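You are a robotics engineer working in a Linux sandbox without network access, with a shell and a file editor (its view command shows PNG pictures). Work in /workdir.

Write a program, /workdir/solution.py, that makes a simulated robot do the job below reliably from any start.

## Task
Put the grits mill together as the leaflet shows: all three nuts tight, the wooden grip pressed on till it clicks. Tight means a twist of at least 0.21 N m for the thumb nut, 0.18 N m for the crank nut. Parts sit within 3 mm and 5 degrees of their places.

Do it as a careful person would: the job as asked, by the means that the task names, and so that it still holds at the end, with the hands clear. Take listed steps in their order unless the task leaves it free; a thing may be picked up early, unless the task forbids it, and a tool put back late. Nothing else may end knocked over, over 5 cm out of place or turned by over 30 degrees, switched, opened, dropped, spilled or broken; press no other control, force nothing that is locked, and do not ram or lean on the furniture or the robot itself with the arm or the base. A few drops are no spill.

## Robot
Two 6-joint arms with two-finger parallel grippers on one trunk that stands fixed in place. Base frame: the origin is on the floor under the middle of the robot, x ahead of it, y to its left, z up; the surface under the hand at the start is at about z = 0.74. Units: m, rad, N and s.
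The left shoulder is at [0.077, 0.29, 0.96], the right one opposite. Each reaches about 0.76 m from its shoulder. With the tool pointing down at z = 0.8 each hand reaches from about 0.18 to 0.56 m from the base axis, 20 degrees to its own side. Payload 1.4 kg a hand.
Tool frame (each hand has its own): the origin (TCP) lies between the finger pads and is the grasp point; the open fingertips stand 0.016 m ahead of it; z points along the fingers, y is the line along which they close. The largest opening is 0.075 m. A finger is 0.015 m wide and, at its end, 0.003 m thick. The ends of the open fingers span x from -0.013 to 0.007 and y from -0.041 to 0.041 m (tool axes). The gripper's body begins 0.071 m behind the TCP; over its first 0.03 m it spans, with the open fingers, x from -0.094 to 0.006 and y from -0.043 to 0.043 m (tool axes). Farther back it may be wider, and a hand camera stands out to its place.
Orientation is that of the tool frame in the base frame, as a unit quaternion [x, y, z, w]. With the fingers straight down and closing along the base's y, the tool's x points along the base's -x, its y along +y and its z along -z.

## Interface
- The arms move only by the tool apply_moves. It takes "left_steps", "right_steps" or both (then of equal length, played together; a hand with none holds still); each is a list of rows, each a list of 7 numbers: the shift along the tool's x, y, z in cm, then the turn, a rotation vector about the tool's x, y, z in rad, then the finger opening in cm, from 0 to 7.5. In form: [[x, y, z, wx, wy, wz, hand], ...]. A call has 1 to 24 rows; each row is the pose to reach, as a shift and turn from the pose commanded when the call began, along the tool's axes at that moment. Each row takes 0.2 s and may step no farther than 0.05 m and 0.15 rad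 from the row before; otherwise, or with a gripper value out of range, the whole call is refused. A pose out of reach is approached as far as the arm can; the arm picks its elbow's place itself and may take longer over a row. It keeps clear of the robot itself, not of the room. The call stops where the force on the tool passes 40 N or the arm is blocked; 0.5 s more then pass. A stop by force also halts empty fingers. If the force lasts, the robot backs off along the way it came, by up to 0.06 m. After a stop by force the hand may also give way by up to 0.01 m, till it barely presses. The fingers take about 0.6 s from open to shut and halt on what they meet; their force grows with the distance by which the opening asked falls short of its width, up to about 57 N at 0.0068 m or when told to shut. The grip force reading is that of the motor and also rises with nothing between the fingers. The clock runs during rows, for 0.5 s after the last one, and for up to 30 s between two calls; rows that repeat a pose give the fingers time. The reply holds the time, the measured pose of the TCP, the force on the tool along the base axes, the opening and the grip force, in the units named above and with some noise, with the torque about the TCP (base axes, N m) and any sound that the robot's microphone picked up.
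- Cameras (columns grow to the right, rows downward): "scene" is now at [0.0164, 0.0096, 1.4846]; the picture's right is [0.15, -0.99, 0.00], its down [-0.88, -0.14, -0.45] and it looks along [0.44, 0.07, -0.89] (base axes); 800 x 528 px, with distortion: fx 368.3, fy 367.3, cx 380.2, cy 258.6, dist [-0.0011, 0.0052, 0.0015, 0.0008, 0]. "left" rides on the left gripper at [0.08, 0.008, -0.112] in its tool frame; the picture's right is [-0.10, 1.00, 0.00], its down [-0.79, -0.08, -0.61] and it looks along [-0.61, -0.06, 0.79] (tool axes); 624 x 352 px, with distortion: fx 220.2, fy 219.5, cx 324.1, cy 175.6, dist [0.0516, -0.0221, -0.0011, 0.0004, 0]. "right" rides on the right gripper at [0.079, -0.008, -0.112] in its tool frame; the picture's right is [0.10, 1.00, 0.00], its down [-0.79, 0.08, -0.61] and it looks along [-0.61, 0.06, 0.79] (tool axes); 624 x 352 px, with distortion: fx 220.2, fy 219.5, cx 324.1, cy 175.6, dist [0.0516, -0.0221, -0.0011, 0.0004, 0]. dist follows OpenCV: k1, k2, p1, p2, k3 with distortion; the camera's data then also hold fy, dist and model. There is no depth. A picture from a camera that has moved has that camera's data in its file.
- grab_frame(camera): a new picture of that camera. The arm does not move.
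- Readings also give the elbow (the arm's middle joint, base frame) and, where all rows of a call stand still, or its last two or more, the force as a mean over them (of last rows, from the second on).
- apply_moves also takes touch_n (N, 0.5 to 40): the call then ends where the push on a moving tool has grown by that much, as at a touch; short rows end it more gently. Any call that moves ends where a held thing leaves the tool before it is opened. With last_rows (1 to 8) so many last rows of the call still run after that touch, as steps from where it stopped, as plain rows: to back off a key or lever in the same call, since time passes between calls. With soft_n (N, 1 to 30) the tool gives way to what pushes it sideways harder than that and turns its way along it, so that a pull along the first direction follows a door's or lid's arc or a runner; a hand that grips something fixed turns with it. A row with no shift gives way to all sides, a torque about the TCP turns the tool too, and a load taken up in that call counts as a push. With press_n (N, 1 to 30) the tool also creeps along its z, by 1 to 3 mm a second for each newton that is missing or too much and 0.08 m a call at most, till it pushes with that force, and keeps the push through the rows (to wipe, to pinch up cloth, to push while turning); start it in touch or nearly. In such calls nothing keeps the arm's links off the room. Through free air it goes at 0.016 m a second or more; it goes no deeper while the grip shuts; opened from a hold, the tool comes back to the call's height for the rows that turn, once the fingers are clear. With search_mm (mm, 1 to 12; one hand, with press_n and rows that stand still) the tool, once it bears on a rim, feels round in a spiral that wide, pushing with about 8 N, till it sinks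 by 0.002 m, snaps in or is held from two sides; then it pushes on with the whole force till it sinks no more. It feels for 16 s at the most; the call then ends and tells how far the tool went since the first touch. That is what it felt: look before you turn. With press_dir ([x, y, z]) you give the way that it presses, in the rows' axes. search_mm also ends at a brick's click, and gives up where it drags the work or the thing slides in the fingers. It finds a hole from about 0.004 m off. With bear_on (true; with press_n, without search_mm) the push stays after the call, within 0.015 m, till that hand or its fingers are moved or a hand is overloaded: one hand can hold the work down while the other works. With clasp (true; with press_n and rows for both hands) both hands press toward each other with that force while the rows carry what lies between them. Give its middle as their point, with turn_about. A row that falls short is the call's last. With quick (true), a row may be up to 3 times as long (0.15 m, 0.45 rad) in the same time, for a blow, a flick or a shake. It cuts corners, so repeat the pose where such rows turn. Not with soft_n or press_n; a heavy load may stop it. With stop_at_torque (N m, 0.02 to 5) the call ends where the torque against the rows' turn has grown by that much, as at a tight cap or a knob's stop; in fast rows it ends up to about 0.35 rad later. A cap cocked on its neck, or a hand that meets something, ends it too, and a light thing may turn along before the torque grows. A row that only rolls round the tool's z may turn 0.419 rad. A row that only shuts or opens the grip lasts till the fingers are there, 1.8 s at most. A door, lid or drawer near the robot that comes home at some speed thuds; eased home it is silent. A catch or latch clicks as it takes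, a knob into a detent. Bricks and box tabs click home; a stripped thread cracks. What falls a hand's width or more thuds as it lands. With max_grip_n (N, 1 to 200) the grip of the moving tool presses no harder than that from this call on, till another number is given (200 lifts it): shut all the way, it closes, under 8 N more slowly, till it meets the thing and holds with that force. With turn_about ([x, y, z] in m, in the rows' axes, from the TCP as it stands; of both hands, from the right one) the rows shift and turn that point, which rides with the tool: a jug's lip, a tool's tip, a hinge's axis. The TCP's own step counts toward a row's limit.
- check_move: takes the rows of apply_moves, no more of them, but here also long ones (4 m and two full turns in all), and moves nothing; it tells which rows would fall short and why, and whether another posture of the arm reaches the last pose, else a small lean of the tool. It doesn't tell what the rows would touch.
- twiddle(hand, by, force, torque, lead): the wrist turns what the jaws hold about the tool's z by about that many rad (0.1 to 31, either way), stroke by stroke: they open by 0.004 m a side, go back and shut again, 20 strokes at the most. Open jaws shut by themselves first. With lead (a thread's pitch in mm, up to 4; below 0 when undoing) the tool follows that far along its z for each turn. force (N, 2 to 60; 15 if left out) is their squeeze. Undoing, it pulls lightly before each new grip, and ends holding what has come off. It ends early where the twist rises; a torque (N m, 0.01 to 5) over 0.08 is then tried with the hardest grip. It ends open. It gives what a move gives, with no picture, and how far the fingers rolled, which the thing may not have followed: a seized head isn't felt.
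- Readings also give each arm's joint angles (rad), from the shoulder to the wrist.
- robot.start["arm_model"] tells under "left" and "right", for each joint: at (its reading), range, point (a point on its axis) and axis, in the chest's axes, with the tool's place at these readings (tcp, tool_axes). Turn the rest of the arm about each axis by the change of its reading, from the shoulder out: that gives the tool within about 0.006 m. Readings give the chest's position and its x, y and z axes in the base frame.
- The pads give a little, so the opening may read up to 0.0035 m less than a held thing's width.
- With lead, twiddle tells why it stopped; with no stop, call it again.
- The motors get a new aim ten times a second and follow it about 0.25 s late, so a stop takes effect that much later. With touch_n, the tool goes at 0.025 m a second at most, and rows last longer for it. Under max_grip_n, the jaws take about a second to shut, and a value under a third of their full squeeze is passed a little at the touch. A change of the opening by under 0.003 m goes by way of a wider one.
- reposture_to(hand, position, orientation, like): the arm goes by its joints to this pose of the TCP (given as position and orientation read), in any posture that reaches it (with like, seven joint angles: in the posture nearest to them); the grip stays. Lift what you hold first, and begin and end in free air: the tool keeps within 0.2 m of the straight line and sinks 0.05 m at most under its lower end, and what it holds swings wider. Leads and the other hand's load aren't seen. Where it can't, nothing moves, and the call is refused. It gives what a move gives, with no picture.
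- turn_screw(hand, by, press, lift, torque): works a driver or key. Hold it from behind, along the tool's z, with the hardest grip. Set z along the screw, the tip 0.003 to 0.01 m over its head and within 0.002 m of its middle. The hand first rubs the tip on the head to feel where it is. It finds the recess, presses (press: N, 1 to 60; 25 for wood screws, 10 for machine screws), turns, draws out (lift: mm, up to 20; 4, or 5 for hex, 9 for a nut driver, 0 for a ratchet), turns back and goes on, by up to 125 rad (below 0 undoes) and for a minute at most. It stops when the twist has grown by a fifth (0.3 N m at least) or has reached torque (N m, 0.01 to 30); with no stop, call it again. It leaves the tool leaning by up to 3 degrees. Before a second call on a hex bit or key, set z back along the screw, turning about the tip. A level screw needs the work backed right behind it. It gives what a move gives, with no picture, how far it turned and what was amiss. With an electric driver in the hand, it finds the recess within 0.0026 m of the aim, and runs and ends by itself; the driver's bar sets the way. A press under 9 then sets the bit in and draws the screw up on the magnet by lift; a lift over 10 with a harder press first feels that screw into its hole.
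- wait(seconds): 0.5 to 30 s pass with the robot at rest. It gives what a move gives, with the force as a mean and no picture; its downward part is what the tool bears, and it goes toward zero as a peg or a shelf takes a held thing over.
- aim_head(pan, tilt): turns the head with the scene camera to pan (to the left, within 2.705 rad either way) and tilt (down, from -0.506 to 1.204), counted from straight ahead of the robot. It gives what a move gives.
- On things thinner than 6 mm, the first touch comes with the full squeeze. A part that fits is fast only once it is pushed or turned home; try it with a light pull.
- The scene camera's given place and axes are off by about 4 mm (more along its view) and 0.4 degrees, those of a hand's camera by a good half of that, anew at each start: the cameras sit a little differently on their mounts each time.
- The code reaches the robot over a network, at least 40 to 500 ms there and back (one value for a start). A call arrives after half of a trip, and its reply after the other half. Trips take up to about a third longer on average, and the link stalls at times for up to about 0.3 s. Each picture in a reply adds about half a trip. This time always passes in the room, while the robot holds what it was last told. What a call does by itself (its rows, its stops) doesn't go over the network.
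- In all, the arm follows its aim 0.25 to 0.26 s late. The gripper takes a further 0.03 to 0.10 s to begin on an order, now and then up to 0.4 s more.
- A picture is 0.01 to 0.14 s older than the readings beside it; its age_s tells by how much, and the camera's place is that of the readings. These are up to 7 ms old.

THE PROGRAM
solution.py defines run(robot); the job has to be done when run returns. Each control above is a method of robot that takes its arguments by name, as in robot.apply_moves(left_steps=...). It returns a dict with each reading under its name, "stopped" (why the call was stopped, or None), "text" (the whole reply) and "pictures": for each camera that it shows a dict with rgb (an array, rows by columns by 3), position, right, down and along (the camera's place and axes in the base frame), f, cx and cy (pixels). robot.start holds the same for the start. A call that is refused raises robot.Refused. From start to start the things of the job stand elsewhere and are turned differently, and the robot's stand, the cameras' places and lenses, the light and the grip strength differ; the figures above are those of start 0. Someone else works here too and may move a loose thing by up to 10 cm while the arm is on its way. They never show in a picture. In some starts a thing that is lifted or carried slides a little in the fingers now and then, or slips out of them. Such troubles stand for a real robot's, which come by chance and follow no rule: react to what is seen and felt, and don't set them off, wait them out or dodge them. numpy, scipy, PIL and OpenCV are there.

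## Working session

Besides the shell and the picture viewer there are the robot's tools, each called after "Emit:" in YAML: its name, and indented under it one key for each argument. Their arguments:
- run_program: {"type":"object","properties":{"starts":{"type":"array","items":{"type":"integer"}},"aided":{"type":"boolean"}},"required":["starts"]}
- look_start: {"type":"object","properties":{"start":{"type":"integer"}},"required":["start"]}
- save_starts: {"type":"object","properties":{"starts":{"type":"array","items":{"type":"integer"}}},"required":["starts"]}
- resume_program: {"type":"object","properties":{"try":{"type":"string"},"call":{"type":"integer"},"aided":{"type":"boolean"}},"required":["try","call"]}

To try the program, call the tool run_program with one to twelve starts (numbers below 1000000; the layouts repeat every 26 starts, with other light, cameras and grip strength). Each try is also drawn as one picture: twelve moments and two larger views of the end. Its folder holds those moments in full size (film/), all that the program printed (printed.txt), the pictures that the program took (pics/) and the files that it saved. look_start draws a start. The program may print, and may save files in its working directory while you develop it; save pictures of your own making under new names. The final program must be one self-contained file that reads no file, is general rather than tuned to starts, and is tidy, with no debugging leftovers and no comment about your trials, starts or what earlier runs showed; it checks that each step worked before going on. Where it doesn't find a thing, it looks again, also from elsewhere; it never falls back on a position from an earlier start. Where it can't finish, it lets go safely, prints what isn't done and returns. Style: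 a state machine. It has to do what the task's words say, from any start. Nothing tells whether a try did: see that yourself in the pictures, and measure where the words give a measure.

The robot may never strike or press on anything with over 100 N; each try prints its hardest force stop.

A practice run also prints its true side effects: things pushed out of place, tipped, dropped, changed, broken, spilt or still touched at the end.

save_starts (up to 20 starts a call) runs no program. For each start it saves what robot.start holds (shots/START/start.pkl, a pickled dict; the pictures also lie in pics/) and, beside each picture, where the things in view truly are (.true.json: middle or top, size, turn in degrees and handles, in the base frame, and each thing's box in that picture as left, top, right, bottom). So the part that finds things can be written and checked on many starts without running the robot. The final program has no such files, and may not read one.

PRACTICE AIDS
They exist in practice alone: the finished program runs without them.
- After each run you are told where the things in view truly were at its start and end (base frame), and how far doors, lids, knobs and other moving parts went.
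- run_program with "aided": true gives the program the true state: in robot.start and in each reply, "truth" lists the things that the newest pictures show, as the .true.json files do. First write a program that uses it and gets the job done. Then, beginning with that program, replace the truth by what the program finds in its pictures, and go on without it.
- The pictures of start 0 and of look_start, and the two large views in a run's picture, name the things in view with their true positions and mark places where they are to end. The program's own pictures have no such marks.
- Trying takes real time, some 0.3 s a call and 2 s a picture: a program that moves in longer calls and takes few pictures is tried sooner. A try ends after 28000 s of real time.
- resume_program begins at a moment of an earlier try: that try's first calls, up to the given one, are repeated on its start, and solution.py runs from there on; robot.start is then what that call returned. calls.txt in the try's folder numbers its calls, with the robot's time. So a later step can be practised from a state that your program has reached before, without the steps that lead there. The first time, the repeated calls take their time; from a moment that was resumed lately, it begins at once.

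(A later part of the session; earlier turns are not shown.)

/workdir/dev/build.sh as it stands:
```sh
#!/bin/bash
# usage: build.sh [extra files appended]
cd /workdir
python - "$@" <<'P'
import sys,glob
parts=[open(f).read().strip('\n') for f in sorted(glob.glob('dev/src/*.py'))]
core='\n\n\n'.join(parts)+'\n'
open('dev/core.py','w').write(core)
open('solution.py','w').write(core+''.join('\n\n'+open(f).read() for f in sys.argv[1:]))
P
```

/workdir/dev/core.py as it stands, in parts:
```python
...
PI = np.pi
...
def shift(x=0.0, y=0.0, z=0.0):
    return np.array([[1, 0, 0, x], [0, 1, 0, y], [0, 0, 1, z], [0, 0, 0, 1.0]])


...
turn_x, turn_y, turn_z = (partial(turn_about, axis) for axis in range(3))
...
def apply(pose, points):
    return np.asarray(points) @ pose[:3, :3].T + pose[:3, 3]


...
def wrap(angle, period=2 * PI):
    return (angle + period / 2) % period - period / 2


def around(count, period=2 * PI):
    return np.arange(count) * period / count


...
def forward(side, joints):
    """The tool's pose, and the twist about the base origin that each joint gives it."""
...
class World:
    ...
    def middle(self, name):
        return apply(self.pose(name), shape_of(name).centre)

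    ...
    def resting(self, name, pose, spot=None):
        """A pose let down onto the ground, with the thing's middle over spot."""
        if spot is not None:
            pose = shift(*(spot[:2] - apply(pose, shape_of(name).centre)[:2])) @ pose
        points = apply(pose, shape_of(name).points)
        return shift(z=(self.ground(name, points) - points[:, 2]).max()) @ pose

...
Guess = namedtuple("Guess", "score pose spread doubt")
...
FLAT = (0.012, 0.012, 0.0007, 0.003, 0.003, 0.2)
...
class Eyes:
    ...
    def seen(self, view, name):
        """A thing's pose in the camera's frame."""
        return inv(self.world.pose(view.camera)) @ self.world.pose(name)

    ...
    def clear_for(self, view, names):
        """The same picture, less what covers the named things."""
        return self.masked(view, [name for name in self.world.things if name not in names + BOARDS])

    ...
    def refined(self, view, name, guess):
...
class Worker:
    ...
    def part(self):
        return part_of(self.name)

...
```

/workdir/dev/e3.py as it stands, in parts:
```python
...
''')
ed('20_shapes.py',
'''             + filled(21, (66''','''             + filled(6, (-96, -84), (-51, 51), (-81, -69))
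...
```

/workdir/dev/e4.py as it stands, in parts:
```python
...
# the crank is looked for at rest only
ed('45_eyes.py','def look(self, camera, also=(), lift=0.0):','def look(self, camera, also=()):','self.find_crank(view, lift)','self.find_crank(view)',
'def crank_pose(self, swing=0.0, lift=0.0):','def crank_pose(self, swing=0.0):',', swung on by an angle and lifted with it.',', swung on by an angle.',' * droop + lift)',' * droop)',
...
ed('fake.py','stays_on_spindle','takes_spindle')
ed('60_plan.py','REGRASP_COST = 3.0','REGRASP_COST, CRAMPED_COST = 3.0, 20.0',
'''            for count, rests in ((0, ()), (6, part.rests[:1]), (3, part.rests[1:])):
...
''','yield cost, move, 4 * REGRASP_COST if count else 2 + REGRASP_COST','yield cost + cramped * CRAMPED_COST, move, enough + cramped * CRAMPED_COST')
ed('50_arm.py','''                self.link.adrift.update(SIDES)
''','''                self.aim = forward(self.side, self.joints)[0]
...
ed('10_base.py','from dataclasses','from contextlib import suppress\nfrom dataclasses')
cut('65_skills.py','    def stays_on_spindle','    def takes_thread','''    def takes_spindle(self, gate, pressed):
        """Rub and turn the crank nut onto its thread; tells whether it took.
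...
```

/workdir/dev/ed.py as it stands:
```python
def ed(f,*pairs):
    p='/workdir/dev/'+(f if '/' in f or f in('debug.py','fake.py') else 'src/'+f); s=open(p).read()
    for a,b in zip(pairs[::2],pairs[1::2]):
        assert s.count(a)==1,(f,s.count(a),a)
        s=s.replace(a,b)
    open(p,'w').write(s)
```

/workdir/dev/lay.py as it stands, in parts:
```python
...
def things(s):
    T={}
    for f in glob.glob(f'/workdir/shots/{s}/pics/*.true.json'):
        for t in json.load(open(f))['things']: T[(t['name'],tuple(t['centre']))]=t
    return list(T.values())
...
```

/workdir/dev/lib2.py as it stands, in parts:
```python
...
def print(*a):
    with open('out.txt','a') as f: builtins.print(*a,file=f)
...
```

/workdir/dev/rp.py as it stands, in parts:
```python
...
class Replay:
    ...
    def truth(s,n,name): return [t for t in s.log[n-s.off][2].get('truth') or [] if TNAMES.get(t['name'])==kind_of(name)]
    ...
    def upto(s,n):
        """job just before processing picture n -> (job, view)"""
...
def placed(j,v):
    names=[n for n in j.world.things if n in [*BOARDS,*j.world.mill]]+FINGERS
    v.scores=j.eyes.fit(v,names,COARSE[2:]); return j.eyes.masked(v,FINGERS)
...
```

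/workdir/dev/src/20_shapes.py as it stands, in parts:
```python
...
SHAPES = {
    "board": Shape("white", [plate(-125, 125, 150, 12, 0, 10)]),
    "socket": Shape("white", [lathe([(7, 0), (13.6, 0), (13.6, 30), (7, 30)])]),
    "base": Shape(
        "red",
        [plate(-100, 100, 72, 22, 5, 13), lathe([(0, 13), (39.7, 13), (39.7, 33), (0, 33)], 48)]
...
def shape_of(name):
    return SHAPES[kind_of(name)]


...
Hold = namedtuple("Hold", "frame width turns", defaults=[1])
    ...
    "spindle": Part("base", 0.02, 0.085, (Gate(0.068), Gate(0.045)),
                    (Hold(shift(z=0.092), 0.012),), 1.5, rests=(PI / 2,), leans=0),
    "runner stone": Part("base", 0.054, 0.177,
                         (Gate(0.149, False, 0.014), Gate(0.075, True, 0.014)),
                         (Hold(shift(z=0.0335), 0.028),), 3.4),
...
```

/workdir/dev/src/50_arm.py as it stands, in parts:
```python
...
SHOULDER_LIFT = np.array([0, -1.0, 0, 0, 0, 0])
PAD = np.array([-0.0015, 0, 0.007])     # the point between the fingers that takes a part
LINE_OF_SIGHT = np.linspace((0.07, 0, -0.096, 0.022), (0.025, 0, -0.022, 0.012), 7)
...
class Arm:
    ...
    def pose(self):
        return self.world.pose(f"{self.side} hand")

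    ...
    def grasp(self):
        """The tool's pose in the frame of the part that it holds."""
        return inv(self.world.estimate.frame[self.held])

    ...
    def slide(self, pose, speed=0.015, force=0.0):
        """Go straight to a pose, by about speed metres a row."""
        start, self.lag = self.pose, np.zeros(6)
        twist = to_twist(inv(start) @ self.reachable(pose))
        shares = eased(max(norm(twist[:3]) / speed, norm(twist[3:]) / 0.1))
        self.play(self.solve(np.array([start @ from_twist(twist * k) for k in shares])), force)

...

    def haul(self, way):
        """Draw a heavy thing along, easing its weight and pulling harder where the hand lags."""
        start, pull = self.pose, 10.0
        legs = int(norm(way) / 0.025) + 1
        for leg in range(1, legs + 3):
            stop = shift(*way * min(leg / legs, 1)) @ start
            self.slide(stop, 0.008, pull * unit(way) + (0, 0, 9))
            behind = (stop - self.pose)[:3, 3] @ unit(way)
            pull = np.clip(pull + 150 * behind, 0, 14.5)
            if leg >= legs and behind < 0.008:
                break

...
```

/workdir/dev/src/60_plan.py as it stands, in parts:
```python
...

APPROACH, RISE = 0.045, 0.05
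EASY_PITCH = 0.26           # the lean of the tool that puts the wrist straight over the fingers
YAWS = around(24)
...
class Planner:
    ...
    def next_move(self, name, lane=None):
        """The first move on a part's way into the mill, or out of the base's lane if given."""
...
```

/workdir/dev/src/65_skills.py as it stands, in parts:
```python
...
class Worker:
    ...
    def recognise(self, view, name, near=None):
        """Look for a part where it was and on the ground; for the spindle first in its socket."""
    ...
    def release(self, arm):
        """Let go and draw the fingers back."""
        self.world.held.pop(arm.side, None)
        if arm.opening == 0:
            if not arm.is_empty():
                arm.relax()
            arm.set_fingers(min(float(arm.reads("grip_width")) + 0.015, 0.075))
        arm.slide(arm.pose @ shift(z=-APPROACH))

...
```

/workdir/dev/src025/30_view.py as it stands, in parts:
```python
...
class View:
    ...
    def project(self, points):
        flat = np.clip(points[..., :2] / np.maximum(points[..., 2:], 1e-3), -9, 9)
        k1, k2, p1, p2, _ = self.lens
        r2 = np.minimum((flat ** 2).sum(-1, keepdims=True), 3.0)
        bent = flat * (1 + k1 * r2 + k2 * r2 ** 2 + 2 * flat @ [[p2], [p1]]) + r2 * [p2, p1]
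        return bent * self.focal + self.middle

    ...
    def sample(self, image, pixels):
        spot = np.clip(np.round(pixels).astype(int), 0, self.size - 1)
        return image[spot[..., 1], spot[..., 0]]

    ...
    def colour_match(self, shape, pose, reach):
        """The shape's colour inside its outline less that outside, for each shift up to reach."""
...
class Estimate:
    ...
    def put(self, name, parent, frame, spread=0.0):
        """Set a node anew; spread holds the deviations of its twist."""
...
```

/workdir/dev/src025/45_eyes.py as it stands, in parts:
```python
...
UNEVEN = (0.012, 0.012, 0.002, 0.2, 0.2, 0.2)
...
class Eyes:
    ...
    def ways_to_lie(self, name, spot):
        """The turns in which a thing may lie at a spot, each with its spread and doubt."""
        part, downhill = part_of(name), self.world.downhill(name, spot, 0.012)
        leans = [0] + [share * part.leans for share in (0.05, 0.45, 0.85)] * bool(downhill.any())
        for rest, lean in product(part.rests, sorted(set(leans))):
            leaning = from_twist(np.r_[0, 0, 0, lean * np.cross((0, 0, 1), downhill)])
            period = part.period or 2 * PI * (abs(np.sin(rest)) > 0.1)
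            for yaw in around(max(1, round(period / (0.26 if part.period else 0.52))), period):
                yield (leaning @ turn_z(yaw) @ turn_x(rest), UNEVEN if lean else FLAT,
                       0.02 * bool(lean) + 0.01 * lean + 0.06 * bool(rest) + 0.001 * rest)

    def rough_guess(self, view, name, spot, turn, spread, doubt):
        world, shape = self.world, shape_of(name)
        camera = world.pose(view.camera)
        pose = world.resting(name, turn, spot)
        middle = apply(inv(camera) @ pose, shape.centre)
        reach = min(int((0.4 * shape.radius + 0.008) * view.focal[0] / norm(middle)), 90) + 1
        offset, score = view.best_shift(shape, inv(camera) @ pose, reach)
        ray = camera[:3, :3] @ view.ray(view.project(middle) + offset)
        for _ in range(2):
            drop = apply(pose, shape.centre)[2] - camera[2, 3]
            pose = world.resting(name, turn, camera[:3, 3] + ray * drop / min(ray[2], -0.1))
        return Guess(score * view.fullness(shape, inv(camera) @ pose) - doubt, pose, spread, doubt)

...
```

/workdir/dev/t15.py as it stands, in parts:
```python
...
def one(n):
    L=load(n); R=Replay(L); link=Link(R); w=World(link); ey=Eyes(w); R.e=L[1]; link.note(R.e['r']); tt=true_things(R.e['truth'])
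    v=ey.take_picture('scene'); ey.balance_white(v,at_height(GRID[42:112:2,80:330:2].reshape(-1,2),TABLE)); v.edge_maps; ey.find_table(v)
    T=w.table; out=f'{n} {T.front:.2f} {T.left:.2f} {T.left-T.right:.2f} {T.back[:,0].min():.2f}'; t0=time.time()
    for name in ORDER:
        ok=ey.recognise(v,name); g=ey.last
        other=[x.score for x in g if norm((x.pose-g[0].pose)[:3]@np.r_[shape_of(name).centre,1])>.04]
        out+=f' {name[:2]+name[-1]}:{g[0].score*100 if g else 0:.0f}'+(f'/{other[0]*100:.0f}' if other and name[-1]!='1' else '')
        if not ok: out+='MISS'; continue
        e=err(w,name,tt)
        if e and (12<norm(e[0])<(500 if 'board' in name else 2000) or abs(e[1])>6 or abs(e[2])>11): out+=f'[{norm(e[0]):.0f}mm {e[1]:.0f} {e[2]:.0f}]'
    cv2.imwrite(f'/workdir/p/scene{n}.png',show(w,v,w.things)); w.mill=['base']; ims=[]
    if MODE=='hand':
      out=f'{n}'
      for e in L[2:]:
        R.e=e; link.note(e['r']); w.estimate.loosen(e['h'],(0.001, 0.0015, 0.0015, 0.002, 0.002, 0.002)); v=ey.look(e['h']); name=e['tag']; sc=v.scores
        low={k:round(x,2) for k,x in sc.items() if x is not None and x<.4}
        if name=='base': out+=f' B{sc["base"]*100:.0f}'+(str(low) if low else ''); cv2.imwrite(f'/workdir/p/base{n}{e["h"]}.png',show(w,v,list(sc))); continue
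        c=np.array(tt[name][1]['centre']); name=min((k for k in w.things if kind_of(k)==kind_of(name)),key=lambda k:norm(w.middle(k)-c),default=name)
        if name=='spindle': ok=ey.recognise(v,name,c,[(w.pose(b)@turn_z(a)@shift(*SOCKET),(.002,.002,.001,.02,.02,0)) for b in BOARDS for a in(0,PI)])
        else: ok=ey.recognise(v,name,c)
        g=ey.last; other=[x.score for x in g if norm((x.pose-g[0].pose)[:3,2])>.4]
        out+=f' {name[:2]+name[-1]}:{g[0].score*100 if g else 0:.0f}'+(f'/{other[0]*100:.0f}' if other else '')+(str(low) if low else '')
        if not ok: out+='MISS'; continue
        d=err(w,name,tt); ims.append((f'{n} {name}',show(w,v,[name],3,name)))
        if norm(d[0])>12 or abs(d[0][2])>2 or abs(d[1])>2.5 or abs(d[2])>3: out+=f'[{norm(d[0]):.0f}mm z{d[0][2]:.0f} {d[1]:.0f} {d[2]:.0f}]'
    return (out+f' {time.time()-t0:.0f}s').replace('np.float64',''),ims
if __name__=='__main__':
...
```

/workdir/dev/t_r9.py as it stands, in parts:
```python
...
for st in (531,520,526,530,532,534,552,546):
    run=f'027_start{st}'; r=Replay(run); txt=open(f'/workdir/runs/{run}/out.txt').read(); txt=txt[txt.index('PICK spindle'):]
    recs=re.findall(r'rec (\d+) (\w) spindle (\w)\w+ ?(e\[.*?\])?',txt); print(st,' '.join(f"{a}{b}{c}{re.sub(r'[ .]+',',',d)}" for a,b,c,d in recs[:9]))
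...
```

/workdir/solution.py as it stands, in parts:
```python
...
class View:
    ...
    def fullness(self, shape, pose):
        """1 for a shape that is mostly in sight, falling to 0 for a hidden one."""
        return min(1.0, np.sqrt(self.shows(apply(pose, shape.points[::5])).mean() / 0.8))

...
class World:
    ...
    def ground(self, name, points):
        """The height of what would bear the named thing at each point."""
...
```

View /workdir/v/a.png

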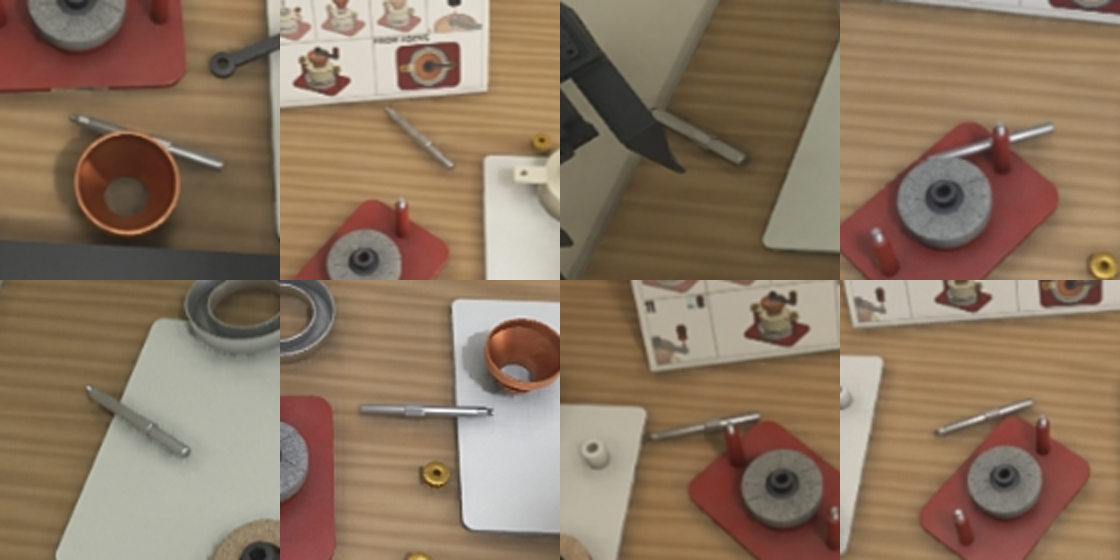

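```bash
cd /workdir/dev; cp -r src src027; grep -n "COLOURS = " -A16 src/20_shapes.py src/30_view.py | cut -d- -f3-; sed -n 26,48p src/20_shapes.py; python - <<'E'
from ed import ed
ed('50_arm.py','''    def haul(self, way):''','''    def withdraw(self):
        """Draw the fingers back, or where the robot itself is in the way, up and forward."""
        try:
            self.slide(self.pose @ shift(z=-APPROACH))
        except Setback:
            self.slide(shift(0.025, 0, RISE) @ self.pose)

    def haul(self, way):''','''PAD = np.array''','''APPROACH, RISE = 0.045, 0.05            # how far the fingers come in to a part, and lift it
PAD = np.array''')
ed('60_plan.py','APPROACH, RISE = 0.045, 0.05\n','')
ed('65_skills.py','''        arm.slide(arm.pose @ shift(z=-APPROACH))''','''        arm.withdraw()''')
ed('20_shapes.py','''                    (Hold(shift(z=0.092), 0.012),), 1.5, rests=(PI / 2,), leans=0),''','''                    (Hold(shift(z=0.092), 0.012),
                     *(Hold(shift(z=z) @ turn_y(PI / 2) @ shift(z=0.004), 0.012, 2)
                       for z in (0.025, 0.085, 0.115))), 1.5, rests=(PI / 2,), leans=0),''')
E
./build.sh; cat > t_r7.py <<'E'
from rp import *
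from multiprocessing import Pool
import time
cv2.setNumThreads(1)
def one(a):
    st,ns=a; r=Replay(f'027_start{st}')
    for n in ns:
        j,v=r.upto(n); t=r.truth(n,'spindle'); w=j.world
        if not t: continue
        t=t[0]; c=np.array(t['centre'])
        if v.camera[0]!='s': v=placed(j,v)
        w.things.remove('spindle'); t0=time.time()
        ok=j.eyes.recognise(v,'spindle',None if v.camera[0]=='s' else c); s=f"{st} {n} {v.camera[0]} {ok} {time.time()-t0:.0f}s"
        if ok: P=w.pose('spindle'); s+=f" e{((w.middle('spindle')-c)*1000).round()} dy{np.degrees(wrap(np.arctan2(P[1,2],P[0,2])-np.radians(t['yaw']))):.0f}"
        v2=j.eyes.clear_for(v,['spindle'])
        for flip in (PI,0):
            g=j.eyes.refined(v2,'spindle',Guess(0,w.resting('spindle',turn_z(np.radians(t['yaw'])+flip)@turn_y(PI/2),c),FLAT,0)); w.put('spindle',None,g.pose,FLAT)
            s+=f" | {g.score:.2f} col{v2.colour_match(SHAPES['spindle'],j.eyes.seen(v,'spindle'),0)[0,0]:.2f}"
        px=v.project(apply(j.eyes.seen(v,'spindle'),np.linspace((0,0,.005),(0,0,.125),30))); s+=f" tone{np.median(v.sample(v.tones,px)-v.white,0).round(2)}"
        if v.camera[0]=='s' and PLAN:
            j.name='spindle'; t0=time.time()
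            try: m=j.planner.next_move('spindle'); s+=f' plan {m.arm.side} {m.grasp.dislike:.1f} {m.final}'
            except Setback: s+=' NOPLAN'
            s+=f' {time.time()-t0:.0f}s'
        print(s,flush=True)
PLAN=len(sys.argv)>1
Pool(2).map(one,[(531,(68,72)),(520,(94,98)),(526,(92,95)),(530,(102,106)),(532,(106,110)),(534,(89,93)),(552,(88,92)),(546,(91,95))],1)
E
OMP_NUM_THREADS=1 timeout 400 python t_r7.py 1
```

```text
src/20_shapes.py:138:COLOURS = {
    "white": [(-0.03, 0.03), (-0.04, 0.03), (-0.5, 0.3)],
    "wood": [(0.08, 0.28), (-0.38, -0.19), (-1.2, 0.3)],
    "red": [(0.42, 1.1), (-0.17, 0.05), (-1.9, -0.5)],
    "copper": [(0.37, 0.8), (-0.52, -0.22), (-1.9, -0.3)],
    "brass": [(0.08, 0.42), (-1.2, -0.47), (-1.6, 0.1)],
    "walnut": [(0.19, 0.44), (-0.34, -0.08), (-1.8, -0.6), (0.05, 0.22)],
    "sand": [(0.1, 0.17), (-0.19, -0.1), (-1.0, -0.1)],
    "cream": [(0.0, 0.07), (-0.17, -0.075), (-0.8, 0.1)],
    "grey": [(-0.02, 0.06), (-0.08, 0.04), (-1.2, -0.42)],
    "steel": [(-0.02, 0.08), (-0.1, 0.04), (-0.9, -0.3)],
    "black": [(-0.05, 0.1), (-0.1, 0.1), (-2.5, -0.85)],
}


def kind_of(name):
    return name.rstrip(" 12")
        bend = np.arctan2((np.cross(left, right) * along).sum(1), (left * right).sum(1))
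        shows = (length > 1e-4) & ((bend > 0.01) | (bend < -0.5))
        counts = np.where(shows, np.ceil(length / 0.002), 0).astype(int)
        edge = np.repeat(np.arange(len(start)), counts)
        share = (np.arange(len(edge)) - (np.cumsum(counts) - counts)[edge] + 0.5) / counts[edge]
        self.points = start[edge] + (end - start)[edge] * share[:, None]
        self.steps = (end - start)[edge] / counts[edge, None]
        self.left, self.right, self.convex = left[edge], right[edge], bend[edge] > 0
        self.sharp = np.abs(bend[edge]) > (1.3 if smooth else 0.5)
        self.centre = (self.points.min(0) + self.points.max(0)) / 2
        self.radius = norm((self.points - self.centre)[:, :2], axis=1).max()
        self.height = self.points[:, 2].max()

    @cache
    def cloud(self, spacing):
        """Points all over the surface."""
        patches = []
        for a, b, c, d in self.quads:
            u, v = (np.linspace(0, 1, int(size / spacing) + 2)[:, None]
                    for size in (max(norm(b - a), norm(c - d)), norm(d - a)))
            low, high = a + (b - a) * u, d + (c - d) * u
            patches.append((low + (high - low) * v[:, None]).reshape(-1, 3))
        points = np.vstack(patches)
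520 94 s False 1s | 0.34 col0.03 | 0.34 col0.04 tone[ 0.18 -0.27 -0.35] plan left 1.0 True 2s
520 98 l False 1s | 0.23 col0.05 | 0.18 col0.03 tone[ 0.18 -0.28 -0.4 ]
526 92 s True 1s e[-1. -7.  1.] dy92 | 0.31 col0.12 | 0.32 col0.10 tone[ 0.17 -0.23 -0.7 ] plan left 1.2 False 4s
531 68 s False 1s | 0.15 col0.02 | 0.22 col0.03 tone[ 0.19 -0.21 -0.79] plan right 0.8 False 9s
526 95 l False 1s | 0.15 col0.03 | 0.17 col0.03 tone[ 0.2  -0.26 -0.73]
531 72 r False 0s | 0.30 col0.04 | 0.26 col0.04 tone[ 0.18 -0.21 -0.63]
530 102 s False 1s | 0.08 col0.00 | 0.08 col0.00 tone[ 0.37 -0.03 -1.04] plan left 0.8 False 3s
530 106 l False 0s | 0.04 col-0.00 | 0.06 col0.00 tone[ 0.3  -0.05 -0.97]
532 106 s True 1s e[2. 2. 1.] dy88 | 0.27 col0.09 | 0.24 col0.11 tone[-0.   -0.   -0.08] plan left 0.8 False 5s
534 89 s True 1s e[-3. -2.  3.] dy87 | 0.21 col0.03 | 0.29 col0.08 tone[ 0.18 -0.25 -0.42] plan left 1.0 True 1s
532 110 l True 1s e[1. 1. 1.] dy88 | 0.26 col0.20 | 0.22 col0.20 tone[-0.   -0.01 -0.2 ]
534 93 r True 0s e[ 1. -3.  3.] dy86 | 0.13 col0.02 | 0.14 col0.04 tone[ 0.18 -0.25 -0.69]
552 88 s False 1s | 0.34 col0.03 | 0.28 col0.04 tone[ 0.19 -0.23 -0.35] plan left 1.0 False 3s
546 91 s True 1s e[ 6. -5.  1.] dy-91 | 0.28 col0.04 | 0.31 col0.02 tone[ 0.18 -0.2  -0.4 ] plan left 0.8 False 3s
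552 92 l False 1s | 0.05 col-0.04 | 0.05 col-0.03 tone[ 0.18 -0.24 -0.49]
546 95 l False 0s | 0.22 col0.03 | 0.23 col0.01 tone[ 0.2  -0.21 -0.85]
```

```bash
cd /workdir/dev; sed -i "s/t=t\[0\]; c=/t=dict(t[0]); t['yaw']+=90; c=/" t_r7.py; OMP_NUM_THREADS=1 timeout 400 python t_r7.py | sort
```

```text
520 94 s False 1s | 1.23 col0.65 | 1.07 col0.59 tone[ 0.08 -0.06 -0.35]
520 98 l False 1s | 1.11 col0.68 | 0.96 col0.57 tone[ 0.07 -0.07 -0.45]
526 92 s True 1s e[-1. -7.  1.] dy2 | 1.29 col0.89 | 1.27 col0.90 tone[ 0.02 -0.03 -0.44]
526 95 l False 1s | 1.29 col0.78 | 1.50 col0.78 tone[ 0.05 -0.07 -0.47]
530 102 s False 1s | 0.61 col0.36 | 0.61 col0.31 tone[ 0.19 -0.01 -0.62]
530 106 l False 0s | 0.65 col0.34 | 0.58 col0.32 tone[ 0.03  0.01 -0.37]
531 68 s False 1s | 0.76 col0.44 | 0.84 col0.40 tone[ 0.11 -0.11 -0.49]
531 72 r False 1s | 0.91 col0.47 | 0.97 col0.39 tone[ 0.07 -0.06 -0.5 ]
532 106 s True 1s e[2. 2. 1.] dy-2 | 1.25 col0.69 | 1.37 col0.71 tone[ 0.01 -0.03 -0.43]
532 110 l True 1s e[1. 1. 1.] dy-2 | 0.93 col0.37 | 1.21 col0.38 tone[ 0.   -0.01 -0.54]
534 89 s True 1s e[-3. -2.  3.] dy-3 | 1.08 col0.49 | 1.24 col0.48 tone[ 0.03 -0.02 -0.44]
534 93 r True 0s e[ 1. -3.  3.] dy-4 | 0.99 col0.63 | 1.23 col0.69 tone[ 0.03 -0.01 -0.45]
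546 91 s True 1s e[ 6. -5.  1.] dy179 | 1.12 col0.36 | 1.19 col0.40 tone[ 0.05 -0.01 -0.33]
546 95 l False 0s | 0.76 col0.43 | 0.69 col0.31 tone[ 0.07 -0.01 -0.52]
552 88 s False 1s | 1.15 col0.43 | 1.04 col0.43 tone[ 0.05 -0.   -0.42]
552 92 l False 1s | 0.57 col0.48 | 0.61 col0.44 tone[ 0.18 -0.24 -0.46]
```

```bash
cd /workdir/dev; python - <<'E'
from ed import ed
ed('20_shapes.py','''        self.height = self.points[:, 2].max()
''','''        self.height = self.points[:, 2].max()
        self.slender = self.height > 10 * self.radius
''')
ed('45_eyes.py','''            for yaw in around(max(1, round(period / (0.26 if part.period else 0.52))), period):
                yield (leaning @ turn_z(yaw) @ turn_x(rest), UNEVEN if lean else FLAT,
''','''            step = 0.087 if slender else 0.26 if part.period else 0.52
            for yaw in around(max(1, round(period / step)), period):
                yield (leaning @ turn_z(yaw) @ turn_x(rest), UNEVEN if lean or slender else FLAT,
''','''        for rest, lean in product(part.rests, sorted(set(leans))):
''','''        slender = shape_of(name).slender
        for rest, lean in product(part.rests, sorted(set(leans))):
''','''        reach = min(int((0.4 * shape.radius + 0.008) * view.focal[0] / norm(middle)), 90) + 1
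''','''        size = shape.height if shape.slender else shape.radius
        reach = min(int((0.4 * size + 0.008) * view.focal[0] / norm(middle)), 90) + 1
''')
E
./build.sh; sed -i "s/np.radians(t\['yaw'\]))):.0f}\"/np.radians(t['yaw']))):.0f} T{np.degrees(tilt_of(P)):.0f}\/{t['tilt']}\"/; s/s+=f\" tone.*$/pass/" t_r7.py; OMP_NUM_THREADS=1 timeout 400 python t_r7.py | sort
```

```text
520 94 s True 4s e[0. 1. 1.] dy177 T91/91 | 1.22 col0.65 | 1.06 col0.58
520 98 l True 3s e[-0.  3.  1.] dy176 T91/91 | 1.10 col0.68 | 0.97 col0.57
526 92 s True 4s e[ 7. 13.  1.] dy-178 T92/91 | 1.31 col0.88 | 1.26 col0.89
526 95 l True 4s e[2. 5. 1.] dy3 T88/91 | 1.29 col0.77 | 1.49 col0.78
530 102 s False 4s | 0.61 col0.36 | 0.61 col0.31
530 106 l False 2s | 0.65 col0.34 | 0.58 col0.32
531 68 s False 4s | 0.76 col0.44 | 0.84 col0.40
531 72 r True 2s e[-4. -0. -1.] dy-0 T97/91 | 0.90 col0.47 | 0.98 col0.39
532 106 s True 4s e[1. 1. 1.] dy-3 T92/92 | 1.24 col0.69 | 1.37 col0.71
532 110 l True 5s e[ 1.  1. -0.] dy-3 T92/92 | 0.90 col0.37 | 1.21 col0.38
534 89 s True 4s e[-2. -2.  3.] dy-4 T87/84 | 1.11 col0.48 | 1.25 col0.48
534 93 r True 2s e[ 2. -3. -2.] dy-6 T85/84 | 0.98 col0.63 | 1.23 col0.69
546 91 s True 4s e[-1. -5. 11.] dy0 T88/91 | 1.13 col0.36 | 1.20 col0.40
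546 95 l True 2s e[14. -9. -1.] dy177 T85/91 | 0.75 col0.42 | 0.69 col0.31
552 88 s True 4s e[-5.  1.  1.] dy176 T92/91 | 1.15 col0.43 | 1.05 col0.43
552 92 l True 3s e[100.   5.   1.] dy172 T92/91 | 0.71 col0.60 | 0.63 col0.45
```

```bash
cd /workdir/dev; python - <<'E'
from ed import ed
ed('45_eyes.py','''UNEVEN if lean or slender else FLAT,''','''UNEVEN if lean else FLAT,''','''        slender = shape_of(name).slender
''','''        step = 0.087 if shape_of(name).slender else 0.26 if part.period else 0.52
''','''            step = 0.087 if slender else 0.26 if part.period else 0.52
''','','''        return Guess(score * view.fullness(''','''        if shape.slender and np.ptp(world.ground(name, apply(pose, shape.points))):
            spread = UNEVEN
        return Guess(score * view.fullness(''')
E
./build.sh; for f in /workdir/runs/02[0-7]_*/out.txt; do sed '/PICK spindle/q' $f | grep -H --label=$(basename $(dirname $f)) "rec .* spindle"; done | cut -c1-100; awk 'length>100' ../solution.py | head; (OMP_NUM_THREADS=1 timeout 200 python fake.py 11 16 10 6)
```

```text
11 891s 392c 95p cpu139 panL beeL36 speL rueR72 caeR24 th1L72>(14s) th1L ~r th2R24 ~l horL crkL crtR60>(19s) crtL ~l H1.0/-1.3 ~l0/-1.3 ~l H1.0/0.0 ~l0/-2.6 grpL60 OK
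16 917s 407c 97p cpu152 horR>(20s) DRAGr0:12cm[ 0.37 -0.07] panL beeL12 speL12 rueL48 caeR12 th1R12 ~l0/-2.4 th2R12 ~r horR crkR24 crtR164>(34s) crtL72(14s) ~r H1.0/-2.1 ~r0/-2.1 ~r H1.0/0.0 ~r0/-2.4 grpR OK
```

```bash
cd /workdir; dev/build.sh; cp -r dev/src dev/src028; cp solution.py dev/solution028.py; python -c "import solution"; grep -n "pickle\|open(\|truth" solution.py; wc -l solution.py
```

```text
1041:        peaks &= self.is_open(name, spots, near)
1045:    def is_open(self, name, spots, near):
2482 solution.py
```

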